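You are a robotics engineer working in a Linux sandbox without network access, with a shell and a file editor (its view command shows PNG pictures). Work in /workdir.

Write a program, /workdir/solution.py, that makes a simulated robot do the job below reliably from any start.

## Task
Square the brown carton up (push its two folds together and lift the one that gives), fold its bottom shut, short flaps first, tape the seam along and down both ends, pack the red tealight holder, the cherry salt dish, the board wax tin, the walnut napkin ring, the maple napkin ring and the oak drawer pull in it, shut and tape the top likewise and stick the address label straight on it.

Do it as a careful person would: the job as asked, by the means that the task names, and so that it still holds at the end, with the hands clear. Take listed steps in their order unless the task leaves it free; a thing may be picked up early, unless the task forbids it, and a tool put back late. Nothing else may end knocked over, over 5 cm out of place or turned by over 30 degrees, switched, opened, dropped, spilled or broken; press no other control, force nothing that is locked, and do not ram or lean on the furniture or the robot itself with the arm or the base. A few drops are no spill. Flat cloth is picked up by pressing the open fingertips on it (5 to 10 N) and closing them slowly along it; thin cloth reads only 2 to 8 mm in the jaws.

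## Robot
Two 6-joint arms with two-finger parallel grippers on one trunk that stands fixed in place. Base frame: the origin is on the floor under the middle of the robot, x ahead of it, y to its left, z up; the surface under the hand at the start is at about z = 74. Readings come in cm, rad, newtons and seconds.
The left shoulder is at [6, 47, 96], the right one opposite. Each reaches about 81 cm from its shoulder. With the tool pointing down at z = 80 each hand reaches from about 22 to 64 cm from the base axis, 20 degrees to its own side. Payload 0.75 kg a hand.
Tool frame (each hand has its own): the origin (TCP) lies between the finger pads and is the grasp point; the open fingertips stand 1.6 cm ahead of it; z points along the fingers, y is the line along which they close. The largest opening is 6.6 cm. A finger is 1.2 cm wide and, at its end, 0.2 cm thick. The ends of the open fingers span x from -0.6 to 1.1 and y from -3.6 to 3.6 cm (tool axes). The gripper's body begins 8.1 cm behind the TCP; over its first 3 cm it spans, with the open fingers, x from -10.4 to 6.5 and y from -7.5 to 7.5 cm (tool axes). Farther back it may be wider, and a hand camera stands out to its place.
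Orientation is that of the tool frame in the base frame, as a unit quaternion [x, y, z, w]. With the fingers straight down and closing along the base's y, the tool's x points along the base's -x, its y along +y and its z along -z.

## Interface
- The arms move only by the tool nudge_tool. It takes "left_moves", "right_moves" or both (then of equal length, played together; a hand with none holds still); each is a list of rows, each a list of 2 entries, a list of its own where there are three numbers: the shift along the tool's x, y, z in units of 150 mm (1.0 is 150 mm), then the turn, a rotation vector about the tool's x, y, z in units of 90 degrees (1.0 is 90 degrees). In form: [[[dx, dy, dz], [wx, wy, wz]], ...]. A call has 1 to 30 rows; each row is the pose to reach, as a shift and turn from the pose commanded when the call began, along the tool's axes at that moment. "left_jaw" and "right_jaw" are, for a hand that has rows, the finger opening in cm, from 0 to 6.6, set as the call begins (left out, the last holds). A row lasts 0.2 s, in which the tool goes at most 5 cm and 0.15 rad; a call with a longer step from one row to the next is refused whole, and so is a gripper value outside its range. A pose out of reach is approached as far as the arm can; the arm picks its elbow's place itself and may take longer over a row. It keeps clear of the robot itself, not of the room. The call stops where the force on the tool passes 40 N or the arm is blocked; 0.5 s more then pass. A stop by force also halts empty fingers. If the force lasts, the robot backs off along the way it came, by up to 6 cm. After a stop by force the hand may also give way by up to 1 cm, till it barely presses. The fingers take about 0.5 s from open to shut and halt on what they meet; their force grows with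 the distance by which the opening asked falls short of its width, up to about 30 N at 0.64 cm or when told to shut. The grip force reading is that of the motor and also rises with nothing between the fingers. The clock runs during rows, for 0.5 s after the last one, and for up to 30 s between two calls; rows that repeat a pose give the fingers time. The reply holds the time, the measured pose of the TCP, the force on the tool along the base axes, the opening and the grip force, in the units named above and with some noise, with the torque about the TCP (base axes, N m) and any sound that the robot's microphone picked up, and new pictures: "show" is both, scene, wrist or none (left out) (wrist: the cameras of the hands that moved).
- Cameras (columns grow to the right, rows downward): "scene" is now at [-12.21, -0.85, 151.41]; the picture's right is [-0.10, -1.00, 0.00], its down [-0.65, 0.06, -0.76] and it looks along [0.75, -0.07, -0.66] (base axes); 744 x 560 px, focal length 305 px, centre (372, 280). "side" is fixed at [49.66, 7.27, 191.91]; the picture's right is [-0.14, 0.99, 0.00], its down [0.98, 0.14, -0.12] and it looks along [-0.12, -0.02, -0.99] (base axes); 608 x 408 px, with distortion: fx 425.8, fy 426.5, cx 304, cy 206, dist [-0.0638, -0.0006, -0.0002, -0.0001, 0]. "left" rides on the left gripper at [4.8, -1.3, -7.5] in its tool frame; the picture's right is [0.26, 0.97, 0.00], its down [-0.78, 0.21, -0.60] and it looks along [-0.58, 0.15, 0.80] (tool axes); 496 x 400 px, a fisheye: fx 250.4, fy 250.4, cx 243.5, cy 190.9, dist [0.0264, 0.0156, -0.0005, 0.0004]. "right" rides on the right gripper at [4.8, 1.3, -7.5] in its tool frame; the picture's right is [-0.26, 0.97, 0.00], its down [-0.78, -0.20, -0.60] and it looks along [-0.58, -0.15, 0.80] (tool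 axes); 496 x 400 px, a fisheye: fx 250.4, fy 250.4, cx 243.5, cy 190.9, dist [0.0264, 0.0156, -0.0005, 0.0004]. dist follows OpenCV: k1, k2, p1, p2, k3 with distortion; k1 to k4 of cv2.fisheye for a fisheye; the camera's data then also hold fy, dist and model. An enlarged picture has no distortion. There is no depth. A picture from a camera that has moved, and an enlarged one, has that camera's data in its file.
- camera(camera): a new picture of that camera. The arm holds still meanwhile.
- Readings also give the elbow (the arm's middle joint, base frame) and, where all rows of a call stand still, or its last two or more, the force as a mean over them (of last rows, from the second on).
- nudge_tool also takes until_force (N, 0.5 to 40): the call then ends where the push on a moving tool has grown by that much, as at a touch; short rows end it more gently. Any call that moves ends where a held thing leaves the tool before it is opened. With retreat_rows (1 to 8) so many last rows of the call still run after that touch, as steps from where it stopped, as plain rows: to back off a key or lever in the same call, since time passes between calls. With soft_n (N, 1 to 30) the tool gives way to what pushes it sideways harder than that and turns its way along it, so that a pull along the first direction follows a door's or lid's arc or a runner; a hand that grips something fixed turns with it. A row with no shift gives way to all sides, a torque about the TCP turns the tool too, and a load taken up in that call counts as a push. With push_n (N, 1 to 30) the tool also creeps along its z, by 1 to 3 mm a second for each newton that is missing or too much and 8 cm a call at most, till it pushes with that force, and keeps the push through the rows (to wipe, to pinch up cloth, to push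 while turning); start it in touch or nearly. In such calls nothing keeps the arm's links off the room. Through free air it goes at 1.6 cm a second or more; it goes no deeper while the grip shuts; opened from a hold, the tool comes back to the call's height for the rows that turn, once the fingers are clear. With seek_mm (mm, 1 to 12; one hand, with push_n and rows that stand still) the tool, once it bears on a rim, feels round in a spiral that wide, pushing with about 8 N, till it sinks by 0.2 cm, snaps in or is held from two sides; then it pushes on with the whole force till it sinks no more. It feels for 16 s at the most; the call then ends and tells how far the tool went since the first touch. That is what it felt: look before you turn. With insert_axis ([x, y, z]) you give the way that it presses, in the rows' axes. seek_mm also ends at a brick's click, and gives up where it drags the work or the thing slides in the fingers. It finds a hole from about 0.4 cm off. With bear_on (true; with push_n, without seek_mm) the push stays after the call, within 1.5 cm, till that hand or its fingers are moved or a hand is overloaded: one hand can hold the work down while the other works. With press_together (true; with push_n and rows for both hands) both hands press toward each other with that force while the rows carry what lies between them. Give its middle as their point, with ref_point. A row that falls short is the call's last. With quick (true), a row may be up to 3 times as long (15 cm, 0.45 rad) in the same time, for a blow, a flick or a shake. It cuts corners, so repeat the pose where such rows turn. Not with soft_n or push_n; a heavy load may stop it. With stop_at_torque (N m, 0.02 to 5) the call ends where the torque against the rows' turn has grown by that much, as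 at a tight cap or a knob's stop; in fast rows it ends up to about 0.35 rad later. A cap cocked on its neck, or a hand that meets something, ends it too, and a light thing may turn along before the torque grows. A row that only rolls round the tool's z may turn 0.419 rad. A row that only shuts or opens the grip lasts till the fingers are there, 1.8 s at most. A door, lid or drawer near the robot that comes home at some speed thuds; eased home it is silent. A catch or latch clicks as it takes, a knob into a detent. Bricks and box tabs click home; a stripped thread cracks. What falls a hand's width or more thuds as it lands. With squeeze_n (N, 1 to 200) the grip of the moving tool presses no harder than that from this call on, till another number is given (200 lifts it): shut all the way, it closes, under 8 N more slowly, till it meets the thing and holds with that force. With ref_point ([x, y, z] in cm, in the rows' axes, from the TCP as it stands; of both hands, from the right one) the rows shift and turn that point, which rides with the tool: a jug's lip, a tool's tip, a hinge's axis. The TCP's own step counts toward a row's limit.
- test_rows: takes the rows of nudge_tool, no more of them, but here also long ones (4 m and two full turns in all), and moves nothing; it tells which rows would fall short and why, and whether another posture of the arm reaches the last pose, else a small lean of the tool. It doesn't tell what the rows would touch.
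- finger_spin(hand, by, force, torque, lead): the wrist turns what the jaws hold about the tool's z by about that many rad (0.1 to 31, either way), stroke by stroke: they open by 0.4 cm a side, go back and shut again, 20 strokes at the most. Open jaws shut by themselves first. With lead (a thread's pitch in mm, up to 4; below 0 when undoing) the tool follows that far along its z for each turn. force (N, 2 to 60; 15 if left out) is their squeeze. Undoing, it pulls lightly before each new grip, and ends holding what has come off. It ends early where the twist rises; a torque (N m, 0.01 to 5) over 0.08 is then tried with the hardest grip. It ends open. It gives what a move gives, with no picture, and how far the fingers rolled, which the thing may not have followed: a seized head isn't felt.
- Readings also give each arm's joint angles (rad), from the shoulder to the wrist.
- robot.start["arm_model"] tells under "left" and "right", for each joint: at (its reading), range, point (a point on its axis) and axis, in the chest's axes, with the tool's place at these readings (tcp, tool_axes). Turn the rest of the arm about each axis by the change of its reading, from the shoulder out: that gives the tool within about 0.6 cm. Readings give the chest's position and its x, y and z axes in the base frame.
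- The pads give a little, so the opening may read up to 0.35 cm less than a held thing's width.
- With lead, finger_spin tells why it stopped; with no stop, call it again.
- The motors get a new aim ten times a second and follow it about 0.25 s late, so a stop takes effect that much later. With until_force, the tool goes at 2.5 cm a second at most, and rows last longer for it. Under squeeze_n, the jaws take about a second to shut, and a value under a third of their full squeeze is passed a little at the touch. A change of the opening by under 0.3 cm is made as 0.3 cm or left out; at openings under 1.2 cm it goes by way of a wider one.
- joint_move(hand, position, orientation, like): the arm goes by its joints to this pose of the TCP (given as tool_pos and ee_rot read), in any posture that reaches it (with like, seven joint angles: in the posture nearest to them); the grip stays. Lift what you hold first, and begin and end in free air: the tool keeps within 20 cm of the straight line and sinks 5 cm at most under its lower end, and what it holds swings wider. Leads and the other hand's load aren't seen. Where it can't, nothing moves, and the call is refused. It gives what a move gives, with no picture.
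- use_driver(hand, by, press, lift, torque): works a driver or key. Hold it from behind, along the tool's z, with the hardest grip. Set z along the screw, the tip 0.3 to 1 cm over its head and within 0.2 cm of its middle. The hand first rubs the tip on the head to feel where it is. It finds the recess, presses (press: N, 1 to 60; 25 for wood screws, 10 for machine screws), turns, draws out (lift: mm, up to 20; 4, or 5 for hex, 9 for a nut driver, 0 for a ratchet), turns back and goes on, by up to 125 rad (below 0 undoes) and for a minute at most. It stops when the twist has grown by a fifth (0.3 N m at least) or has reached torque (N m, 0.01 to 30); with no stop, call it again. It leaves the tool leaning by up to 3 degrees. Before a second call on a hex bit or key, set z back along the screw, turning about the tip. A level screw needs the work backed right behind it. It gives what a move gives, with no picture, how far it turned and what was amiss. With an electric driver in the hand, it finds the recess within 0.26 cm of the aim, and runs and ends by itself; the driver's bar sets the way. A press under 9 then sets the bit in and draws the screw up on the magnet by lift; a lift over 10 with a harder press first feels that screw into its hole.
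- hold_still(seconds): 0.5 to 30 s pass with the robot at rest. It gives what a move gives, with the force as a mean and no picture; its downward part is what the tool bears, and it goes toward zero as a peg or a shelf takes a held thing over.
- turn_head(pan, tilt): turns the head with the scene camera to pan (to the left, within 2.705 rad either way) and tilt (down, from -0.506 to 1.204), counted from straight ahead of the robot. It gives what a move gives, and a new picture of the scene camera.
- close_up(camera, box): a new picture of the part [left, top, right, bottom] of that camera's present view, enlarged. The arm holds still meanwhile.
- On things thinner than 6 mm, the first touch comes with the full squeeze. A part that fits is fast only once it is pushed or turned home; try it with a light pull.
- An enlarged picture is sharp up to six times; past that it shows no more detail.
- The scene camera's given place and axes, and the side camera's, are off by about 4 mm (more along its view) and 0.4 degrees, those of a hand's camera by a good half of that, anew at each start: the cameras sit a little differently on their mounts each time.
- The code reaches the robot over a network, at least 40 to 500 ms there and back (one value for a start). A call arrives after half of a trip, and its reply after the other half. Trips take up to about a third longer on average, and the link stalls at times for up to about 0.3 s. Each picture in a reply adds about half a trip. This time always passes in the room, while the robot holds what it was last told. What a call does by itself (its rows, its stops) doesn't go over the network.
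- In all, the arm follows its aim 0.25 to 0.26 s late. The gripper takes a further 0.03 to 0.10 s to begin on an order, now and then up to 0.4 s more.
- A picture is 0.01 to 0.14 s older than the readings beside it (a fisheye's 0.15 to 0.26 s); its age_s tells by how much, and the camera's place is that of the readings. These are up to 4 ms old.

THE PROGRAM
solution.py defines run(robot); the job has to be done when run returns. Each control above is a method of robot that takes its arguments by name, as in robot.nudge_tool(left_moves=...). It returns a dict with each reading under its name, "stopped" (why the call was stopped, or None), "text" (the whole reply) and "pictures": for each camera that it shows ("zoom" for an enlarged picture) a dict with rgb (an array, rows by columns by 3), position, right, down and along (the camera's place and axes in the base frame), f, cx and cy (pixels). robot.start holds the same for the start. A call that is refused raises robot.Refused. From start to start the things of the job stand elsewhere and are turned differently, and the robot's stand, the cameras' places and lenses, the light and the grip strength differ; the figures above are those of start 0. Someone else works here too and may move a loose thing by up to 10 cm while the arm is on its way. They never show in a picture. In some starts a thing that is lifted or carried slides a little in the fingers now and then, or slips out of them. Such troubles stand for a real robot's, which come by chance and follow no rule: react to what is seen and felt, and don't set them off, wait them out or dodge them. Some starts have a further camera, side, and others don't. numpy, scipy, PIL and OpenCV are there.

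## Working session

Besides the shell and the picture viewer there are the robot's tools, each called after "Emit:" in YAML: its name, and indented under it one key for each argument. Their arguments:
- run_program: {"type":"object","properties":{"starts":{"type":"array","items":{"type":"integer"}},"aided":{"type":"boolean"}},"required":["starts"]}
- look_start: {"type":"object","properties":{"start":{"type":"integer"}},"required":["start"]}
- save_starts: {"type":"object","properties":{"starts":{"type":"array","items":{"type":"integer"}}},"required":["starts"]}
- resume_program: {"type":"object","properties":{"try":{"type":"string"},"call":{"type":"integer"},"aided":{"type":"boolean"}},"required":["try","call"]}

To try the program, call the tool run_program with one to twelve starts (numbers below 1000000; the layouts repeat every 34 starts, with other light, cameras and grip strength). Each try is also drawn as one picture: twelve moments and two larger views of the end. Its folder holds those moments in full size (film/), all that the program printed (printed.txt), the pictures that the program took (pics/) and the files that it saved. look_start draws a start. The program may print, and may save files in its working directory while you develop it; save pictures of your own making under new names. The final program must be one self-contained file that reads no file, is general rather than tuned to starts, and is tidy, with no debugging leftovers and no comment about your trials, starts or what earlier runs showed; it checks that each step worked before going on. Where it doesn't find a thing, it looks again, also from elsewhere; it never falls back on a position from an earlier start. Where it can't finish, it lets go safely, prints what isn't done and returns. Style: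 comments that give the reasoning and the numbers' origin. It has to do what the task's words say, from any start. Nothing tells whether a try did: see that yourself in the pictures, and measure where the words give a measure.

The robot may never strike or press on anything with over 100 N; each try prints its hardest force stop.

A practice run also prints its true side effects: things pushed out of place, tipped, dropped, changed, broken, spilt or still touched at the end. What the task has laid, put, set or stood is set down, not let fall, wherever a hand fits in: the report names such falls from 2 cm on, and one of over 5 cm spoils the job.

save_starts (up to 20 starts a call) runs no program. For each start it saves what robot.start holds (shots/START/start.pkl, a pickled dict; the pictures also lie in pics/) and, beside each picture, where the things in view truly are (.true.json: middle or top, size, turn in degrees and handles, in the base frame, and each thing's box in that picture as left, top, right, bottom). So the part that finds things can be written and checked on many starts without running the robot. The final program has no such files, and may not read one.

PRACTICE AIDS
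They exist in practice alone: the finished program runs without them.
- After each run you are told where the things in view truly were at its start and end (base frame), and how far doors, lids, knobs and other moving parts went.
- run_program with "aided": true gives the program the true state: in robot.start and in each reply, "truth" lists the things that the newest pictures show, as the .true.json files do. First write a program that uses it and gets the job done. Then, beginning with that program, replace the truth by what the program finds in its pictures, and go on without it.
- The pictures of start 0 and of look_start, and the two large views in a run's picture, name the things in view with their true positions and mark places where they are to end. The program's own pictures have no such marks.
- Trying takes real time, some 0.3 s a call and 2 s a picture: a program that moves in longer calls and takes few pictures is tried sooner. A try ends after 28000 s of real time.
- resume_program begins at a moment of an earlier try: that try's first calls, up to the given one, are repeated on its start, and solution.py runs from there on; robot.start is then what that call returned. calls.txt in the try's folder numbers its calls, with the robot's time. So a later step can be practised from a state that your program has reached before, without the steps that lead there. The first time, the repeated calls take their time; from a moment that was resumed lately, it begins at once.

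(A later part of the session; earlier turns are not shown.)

View /tmp/a.png

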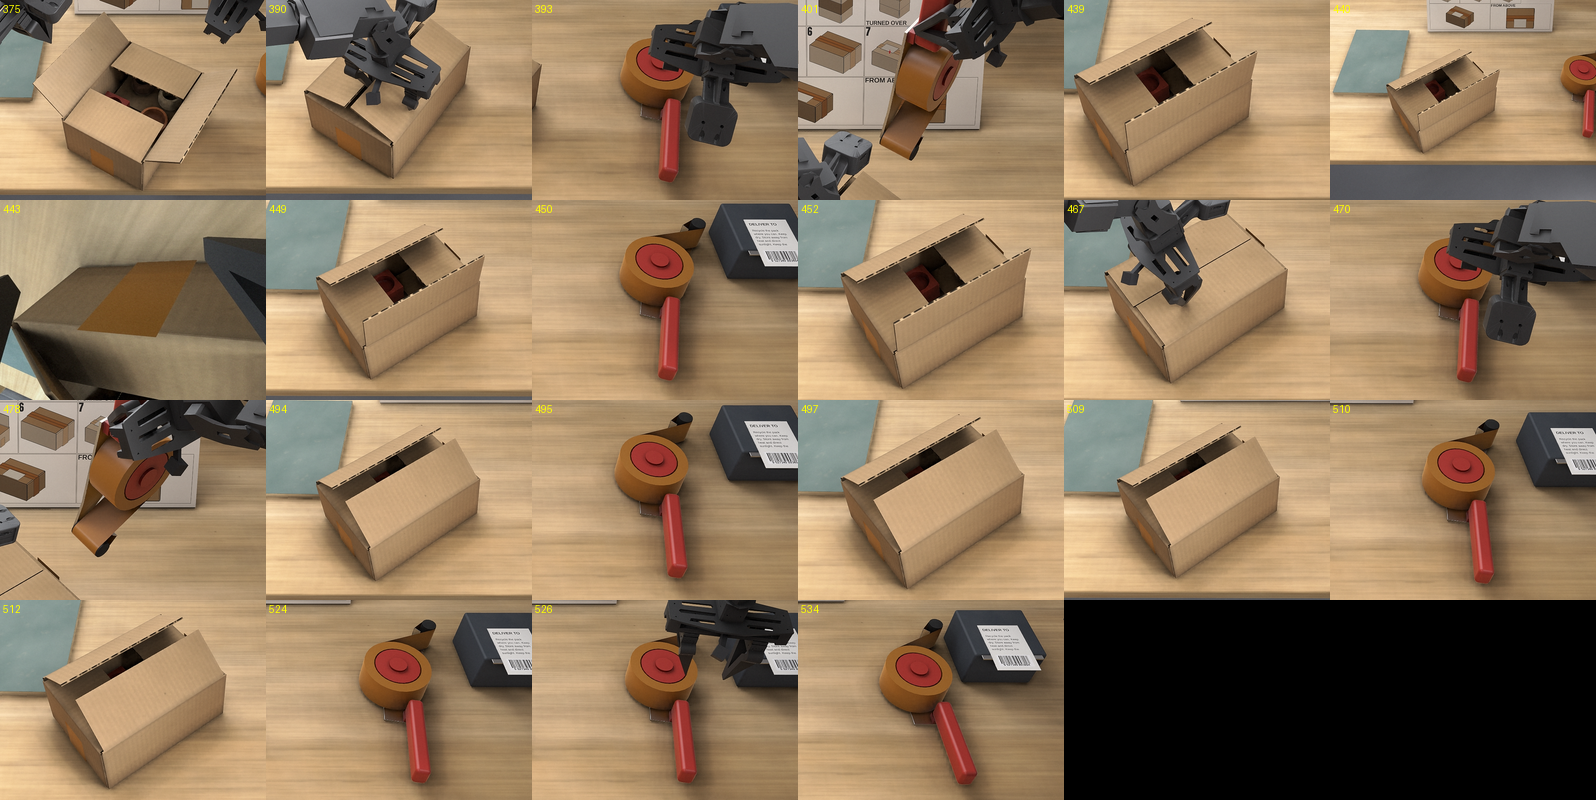

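View /tmp/b.png

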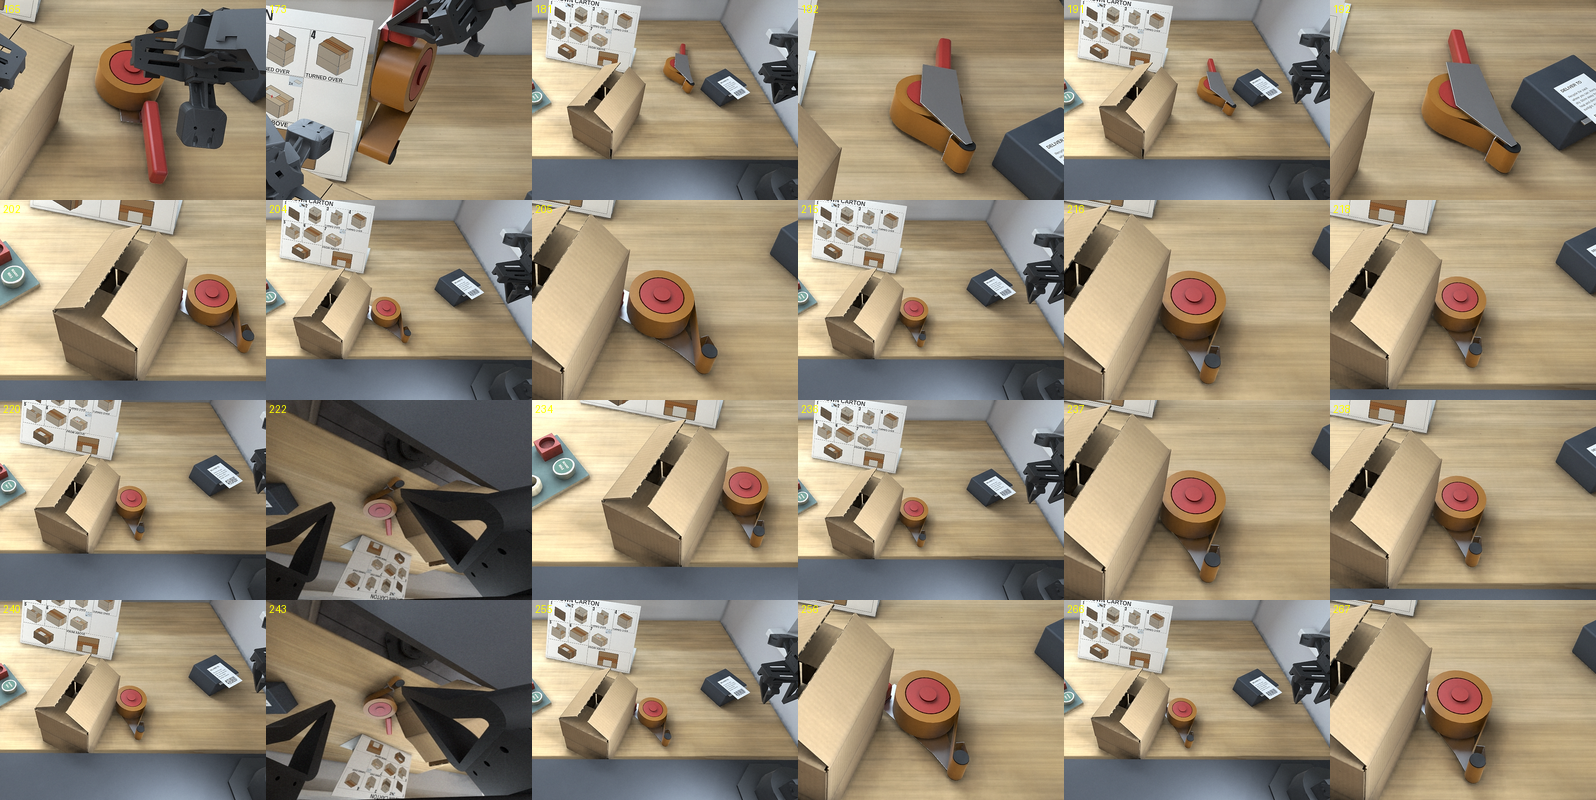

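```bash
cd /workdir; ls; wc -l dev/p/*.py
```

```text
__pycache__
dev
pics
runs
shots
solution.py
start0
   407 dev/p/a_core.py
   156 dev/p/b_sight.py
   471 dev/p/c_things.py
   310 dev/p/d_bench.py
   157 dev/p/dev.py
   286 dev/p/e_square.py
   169 dev/p/f_turn.py
   148 dev/p/g_fold.py
   264 dev/p/h_gun.py
   274 dev/p/h_tape.py
   138 dev/p/i_pack.py
   142 dev/p/j_label.py
    70 dev/p/k_job.py
    25 dev/p/x1.py
    24 dev/p/x10.py
    26 dev/p/x11.py
     1 dev/p/x12.py
     1 dev/p/x2.py
    29 dev/p/x3.py
    52 dev/p/x4.py
    34 dev/p/x5.py
    19 dev/p/x6.py
    31 dev/p/x7.py
     6 dev/p/x8.py
    19 dev/p/x9.py
  3259 total
```

```bash
cd /workdir/dev/p; cat h_tape.py; cat k_job.py
```

```text
# ---------------------------------------------------------------------------------------------
# Taping
# ---------------------------------------------------------------------------------------------

class Taping(GunHandling):
    # Tool axes in the gun's frame. The fingers' slant lets the wrist follow all of the gun's pitches.
    HELD = frame_zy(leaning((-X, 30)), -Y)
    # For each N of their squeeze, the pads hold 1.4 N cm before the handle twists between them and
    # wedges them apart, and then 0.23 N cm more for each degree.
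    HOLD, GIVE = 1.4, 0.23
    # The heavy gun is carried low, and tipped only so far that it would fall back on its plate.
    CARRIED = 0.7
    # What the scene camera sees of the standing gun: the roll, the roller and the tape between them.
    MARKS = np.concatenate([circle(5.3 * Z, 5.4, -140, 140, 24), circle(5.3 * Z, 3.75, count=24),
                            circle(0.5 * Z, 5.4, -130, -50, 8),
                            circle(ROLLER + 2.5 * Z, 1.22, count=12),
                            line((4.8, 2.5, 5.3), (9.5, -6.6, 5.3), 1)[3:],
                            line((11.6, -6.7, 0.5), (11.6, -6.7, 5.3), 1)])

    def __init__(self, bench):
        super().__init__(bench)
        self.held = self.HELD  # the tool's axes in the frame of an upright gun
        self.aside = 0.0  # by how much the roller is aimed left of the seam, to end up on it
        self.squeeze = None  # the force of the grip on the handle

    def holding(self, roller, axes, force=NONE):
        """The hand's pose for a place of the roller, the gun's axes and a push on the roller.

        Pushed, the gun turns between the pads about the fingers' length, so the hand turns back
        by as much; else the push would fall short, and the roller would bear on one end only.
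        """
        R = axes @ self.held
        lever = R @ self.right.push_at
        weight, middle = self.right.load[0]
        torque = (np.cross(lever, force) + np.cross(R @ middle, weight)) @ axes[:, 2]
        torque /= np.clip(self.squeeze, 23, 30)  # the range in which HOLD and GIVE apply
        twist = (torque - np.clip(torque, -self.HOLD, self.HOLD)) / self.GIVE
        return roller - lever, turn(R[:, 2], -twist / (R[:, 2] @ axes[:, 2])) @ R, force

    def over_table(self, roller, axes, clearance):
        """The hand's pose for a gun whose roller is over a point, and which clears the table."""
        height = TABLE + clearance - ((self.HULL - ROLLER) @ axes[2]).min()
        return level(roller) + height * Z + axes @ (self.GRIP - ROLLER), axes @ self.HELD

    def way_up(self, place):
        """Lifted flat, the gun would swing in the jaws; so it is tipped up with its head down."""
        return [self.at_handle(place, self.HELD)] + [
            self.over_table(placed(ROLLER, *place), tipped_gun(share, place[2]),
                            np.interp(share, [0, 0.2, 0.5, self.CARRIED], [0, 0.6, 0.8, 3]))
            for share in np.linspace(0.1, self.CARRIED, 7)]

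    def beside_carton(self):
        """Where the gun leaves the table: near the shoulder, which lifts more from there."""
        carton = self.carton
        return self.over_table(carton.centre + 19 * carton.e - 17 * carton.n,
                               tipped_gun(self.CARRIED, carton.yaw + 20), 3)

    def near_seam(self, along, aside, up, pitch):
        carton = self.carton
        return self.holding(carton.top + along * carton.e + aside * carton.n + up * Z,
                            gun_axes(pitch, carton.e))

    def lifting_place(self):
        """The nearest place at which the hand clears the deck and the wrist can stand the gun up."""
        gun = self.gun

        def room(place):
            return self.room(gun.points(place)[::4])

        tight = min(room(gun.place) - 0.2, 1)
        for change in by_size(range(-12, 13), range(-8, 13, 2), range(-24, 25, 8)):
            way = self.way_up(gun.place + change)
            head = np.concatenate([p + (self.HULL - self.GRIP) @ self.HELD @ R.T for p, R in way[3:]])
            way = [raised(way[0], by) for by in (14, 10, 6, 3)] + way
            spare = change.any()  # for the error of the slide
            # With the standing gun over 62 cm from its axis, the shoulder stalls.
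            lever = np.linalg.norm(level(gun.at(ROLLER, gun.place + change) - self.right.shoulder))
            if (lever < 62 - spare and self.right.ease(*way) > 4 + 2 * spare and
                    self.room(np.r_[swept(way, 5), head]) > 0.4 + 0.4 * spare and
                    all(room(gun.place + change * share) > tight for share in (0.33, 0.67, 1))):
                log('  gun', gun.place.round(1), change)
                return gun.place + change
        raise Trouble('there is no room to stand the tape gun up')

    def lift_gun(self):
        self.held, self.aside = self.HELD, 0.0
        self.squeeze = self.body.reading['right_grasp_force']
        self.right.load = [(self.WEIGHT, self.HELD.T @ (self.MIDDLE - self.GRIP))]
        self.right.push_at = self.HELD.T @ (ROLLER - self.GRIP)
        self.body.go(self.right, self.way_up(self.gun.place), step=1.5, twist=0.07)
        log_gun(self, 'stands')
        self.body.go(self.right, self.beside_carton(), step=2, twist=0.07)
        log_gun(self, 'beside')

    def lay_gun_down(self):
        """From wherever it is: off the carton, over to its place and down the way it came."""
        body, right, carton = self.body, self.right, self.carton
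        way = self.way_up(self.gun.place)
        p, R = right.aim[:2]
        roller = p + R @ right.push_at
        if (roller - carton.top) @ carton.n > -12:
            rise = carton.top[2] + 6 - roller[2]
            # A stalled shoulder lifts again only once the hand has come nearer to it.
            body.go(right, [(p + up * Z - 4 * carton.n, R) for up in (min(rise, 1), rise)], step=1.5)
            body.go(right, [self.near_seam(4, -17, 5, 65), self.beside_carton()], step=2, twist=0.07)
            log_gun(self, 'beside')
        else:
            way = way[:1 + np.argmin([np.linalg.norm(pose[0] - p) for pose in way])]
        body.go(right, way[::-1], step=1.5, twist=0.07)

    def return_gun(self):
        """Lays it down where it was lifted. If it has slipped out, it is fetched from where it fell."""
        right = self.right
        for _ in range(5):
            with suppress(Halted):
                if self.holds_gun():
                    self.lay_gun_down()
                    self.let_gun_go()
                    return
        print('The tape gun has left the fingers before it was laid down.')
        log('RETRY gun slipped', Dev.n)
        self.fell_at = right.aim[0] + right.aim[1] @ right.push_at
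        self.bench.draw_back()
        with suppress(Trouble):  # it is tried again when the gun is needed
            self.slide_home()

    def measure_gun(self):
        """The gun's weight tilts it in the jaws, by up to 12 degrees or 4 cm at the roller."""
        p, R = self.body.pose(self.right)
        axes = R @ self.HELD.T

        def strokes(slip):  # a rotation vector in degrees, and a shift along the handle
            return p + slip[3] * axes[:, 0] + (self.MARKS - self.GRIP) @ (axes @ spin(rad(slip[:3]))).T

        def merit(slip, blur=4):  # flat pads leave it little room to turn about its other axes
            return edges.agreement(strokes(slip), blur).mean() - (0.005, 0, 0.01, 0.02) @ slip ** 2

        edges = self.bench.edges(strokes(np.zeros(4)), 5)
        slip = max((vec(0, tilt, twist, 0) for tilt in range(-8, 17) for twist in (-2, 0, 2)),
                   key=merit)
        for blur, share in ((4, 1), (1, 0.3)):
            slip, fit = climb(lambda trial: merit(trial, blur), slip, share * vec(1, 1, 1, 0.3), 3)
        log('  gun in hand', slip.round(1), f'{fit:.2f}')
        if fit < 0.45:  # it has slid farther than its weight takes it
            raise Trouble("the tape gun doesn't sit right in the fingers")
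        tilt = rad(slip[1]) * Y
        self.right.push_at = self.HELD.T @ (spin(tilt) @ (ROLLER - self.GRIP) + slip[3] * X)
        # Set quite upright, it would swing back by two thirds of the tilt at the first push. Left
        # to lean by over 7 degrees, it would stand on the roller's rim and keel over farther.
        self.held = spin(rad(max(slip[1] / 3, slip[1] - 6)) * Y).T @ self.HELD

    def roll(self, *spots, step=0.7, twist=0.05):
        """Takes the roller through spots: along the seam, up from the top, pitch, push along, push up.

        Tape sticks to the seam only within about 1.5 cm of it, so each call corrects the next.
        """
        carton = self.carton
        self.body.heard = []  # dev
        # Twisted by a wall's push, the gun yields to the right: by so many cm per N on the near
        # wall, where its weight adds to the twist, and by 0.7 of that on the far one.
        drift = np.interp(self.squeeze, (21, 25, 33), (0.32, 0.2, 0.09))
        self.body.go(self.right, [
            self.holding(carton.top + along * carton.e + up * Z +
                         (self.aside + drift * max(-push, 0.7 * push)) * carton.n,
                         gun_axes(pitch, carton.e), push * carton.e + push_up * Z)
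            for along, up, pitch, push, push_up in spots], step=step, twist=twist)
        twisted = (self.body.pose(self.right)[1] - self.right.aim[1]) @ self.right.push_at
        off = (self.body.lag(self.right) + twisted) @ carton.n + self.aside
        self.aside = np.clip(self.aside - 0.6 * off, -1.2, 1.2)
        log_gun(self, str(spots[-1]))
        if spots[-1][:2] in Dev.shots: log_side(self, str(spots[-1]))

    def hold_aside(self):
        """The left hand leaves the seam to the gun and presses near the long wall instead."""
        carton, body = self.carton, self.body
        p, R, _ = self.left.aim
        body.go(self.left, [(p + 1.5 * Z, R), (p + 5 * Z - carton.e + 2 * carton.n, R),
                            (p + 6 * Z + 10 * carton.n, R)], step=2)
        R = frame_zx(leaning((carton.n, 38)), -carton.n)
        spot = carton.top + 6.5 * carton.n
        self.fly(self.left, tip_at(spot + 5 * Z + 2.5 * carton.n, R), left_jaw=0)
        self.press(self.left, [tip_at(spot + 1.5 * Z, R), tip_at(spot + 0.2 * Z, R, 18 * Z)])

    def lay_strip(self):
        """Up the far wall, along the seam and down the near wall; the roller is lifted at the edges."""
        body = self.body
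        wall, top = LENGTH / 2 + CARD + 1.25, 1.35  # the roller's middle when it touches them
        far, near = 6, -6  # the walls' push on the roller; tape sticks from about 4.5 N on
        body.go(self.right, [self.near_seam(17, -16, 1, 70), self.near_seam(17, -4, 4, 87)],
                step=2.5, twist=0.06)
        self.measure_gun()
        self.roll((17, 3, 88, 0, 0), (wall + 1.5, -5, 94, 0, 0), step=2)
        self.roll((wall, -5, 105, 0, 0))
        self.roll((wall, -5, 105, far, 0))
        self.roll((wall, -3, 105, far, 0))
        self.roll((wall, -0.8, 105, far, 0))
        self.roll((wall, -0.8, 102, 0, 0), (wall + 0.5, 0.8, 98, 0, 0), (wall - 0.5, 2.6, 95, 0, 0),
                  (8.3, 2.6, 90, 0, 0))
        self.roll((8.3, top, 90, 0, 8))
        self.roll((6.5, top, 88, 0, 8))
        self.hold_aside()
        self.roll((1.5, top, 83, 0, 8))
        self.roll((-4, top, 77, 0, 8))
        self.roll((-9.8, top, 72, 0, 8))
        self.roll((-9.8, top, 72, 0, 0), (-10, 2.6, 70, 0, 0), (-14, 2.3, 55, 0, 0))
        # The tape bridges the corner only if the roller comes down within 2 cm of it.
        self.roll((-14, -1.45, 38, 0, 0), (-wall, -1.45, 38, 0, 0))
        self.roll((-wall, -1.45, 38, near, 0))
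        self.roll((-wall, -5.4, 38, near, 0), step=0.4)
        # From a pitch of 47 on, the blade meets the wall and cuts the tape.
        self.roll((-wall, -5.2, 53, -3, 0))
        self.roll((-wall, -5.2, 53, 0, 0), (-wall - 2, -4, 55, 0, 0))
        self.roll((-16, 0, 65, 0, 0), (-16, 6, 72, 0, 0), step=2, twist=0.08)

    def across(self, view, points, first, last):
        """The tints on lines across the seam, from first to last cm left of some points."""
        offsets = np.linspace(first, last, 49)[:, None] * self.carton.n
        return sample(view.tints(), view.project(points[..., None, :] + offsets))

    def seam_taped(self, view):
        """A bare seam shows as a line that is darker by about 0.7; the tape hides it."""
        alongs = np.linspace(-10.2, 10.2, 12)[:, None] + np.linspace(-0.3, 0.3, 5)
        light = self.across(view, self.carton.top + alongs[..., None] * self.carton.e, -1.2, 1.2)
        light = light[..., 2].mean(axis=1)
        log('  seam', (100 * (np.median(light, axis=1) - light.min(axis=1))).round().astype(int))
        return np.all(np.median(light, axis=1) - light.min(axis=1) < 0.2)

    def end_taped(self, view, way):
        """On the walls the tape is more orange than the card beside it, by 0.35 or more."""
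        points = self.carton.top + (LENGTH / 2 + CARD) * way - np.arange(1, 5.1, 0.25)[:, None] * Z
        middle, *sides = (self.across(view, points, *band).mean(axis=1) @ vec(1, -1, 0)
                          for band in ((-1.5, 1.5), (3.3, 4.5), (-4.5, -3.3)))
        log('  end', (10 * (middle - np.max(sides, axis=0))).round().astype(int))
        return np.all(middle - np.max(sides, axis=0) > 0.15)

    def inspect(self):
        """Looks for the tape on the seam and on both ends; only a hand's camera sees the far one."""
        scene = self.bench.see_carton().view
        carton = self.carton
        e, n = carton.e, carton.n
        end = (LENGTH / 2 + CARD) * e
        pose = carton.top + end + 5.6 * e - 3 * n + 3 * Z, frame_zx(0.4 * n - 0.9 * Z, e)
        beside = pose[0] - 10 * n + 4 * Z, pose[1]
        self.fly(self.right, beside, right_jaw=6.6)
        self.body.go(self.right, pose, hold=1)
        behind = self.bench.hand_view(self.right, carton.top + end - 3 * Z, 6)
        self.body.go(self.right, beside)
        self.bench.retire(self.right)
        log_view(self, 'far leg', behind); log_view(self, 'taped', scene)
        parts = {'the far end': self.end_taped(behind, e), 'the seam': self.seam_taped(scene),
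                 'the near end': self.end_taped(scene, -e)}
        bare = [part for part, taped in parts.items() if not taped]
        if bare:
            raise Trouble('tape is missing on ' + ' and '.join(bare))

    def make_ready(self):
        if self.fell_at is not None:
            self.slide_home()
        self.bench.spot(self.gun)
        self.slide_gun(self.lifting_place())

    def run(self):
        """Tapes the flaps that the left hand holds shut."""
        self.grip_gun(self.HELD)
        try:
            self.lift_gun()
            self.lay_strip()
        finally:
            self.return_gun()
        self.rise(3, self.left)
        self.bench.draw_back()
        self.inspect()


# ---------------------------------------------------------------------------------------------
# The job
# ---------------------------------------------------------------------------------------------

ATTEMPTS = 4  # at each step; every one starts from a fresh look at the carton
MISHAPS = (Trouble, ValueError, cv2.error)  # the last two come from a fit with nothing to work on


class Job:
    PUT_BACK = 'putting the tape gun back'

    def __init__(self, bench):
        self.bench = bench
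        turning, packing = Turning(bench), Packing(bench)
        self.folding, self.taping = Folding(bench), Taping(bench)
        self.steps = [
            ('finding the things', bench.prepare),
            ('squaring the carton up', Squaring(bench).run),
            ('standing it bottom up', turning.stand_on_top_flaps),
            ('shutting and taping its bottom', self.seal),
            ('turning it over', turning.turn_over),
            ('moving it within reach', turning.shunt),
            ('opening its top', self.folding.spread_long_flaps),
            *((f'packing the {ware.name}', partial(packing.pack, ware)) for ware in bench.goods),
            ('shutting and taping its top', self.seal),
            (self.PUT_BACK, self.taping.slide_home),
            ('sticking the label on', Labelling(bench).run)]

    def seal(self):
        self.taping.make_ready()
        self.folding.shut()
        self.taping.run()

    def attempt(self, what, step):
        """Tells whether the step was done."""
        for attempt in range(ATTEMPTS):
            try:
                if attempt:
                    self.bench.regain()
                step()
                return True
            except MISHAPS as trouble:
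                log_trouble(trouble)
                print(f'Trouble with {what}: {trouble}.')
        return False

    def tidy_up(self):
        for step in (self.bench.draw_back, self.taping.slide_home, self.bench.draw_back):
            with suppress(*MISHAPS):
                step()

    def run(self):
        undone = []
        for index, (what, step) in enumerate(self.steps):
            if not self.attempt(what, step):
                self.tidy_up()
                undone.append(what)
                if what != self.PUT_BACK:  # all other steps build on one another
                    undone += [later for later, _ in self.steps[index + 1:]]
                    break
        if undone:
            print(f'Not done: {"; ".join(undone)}.')
        else:
            print('The carton is packed, taped and labelled.')


def run(robot):
    Job(Bench(Body(robot))).run()
```

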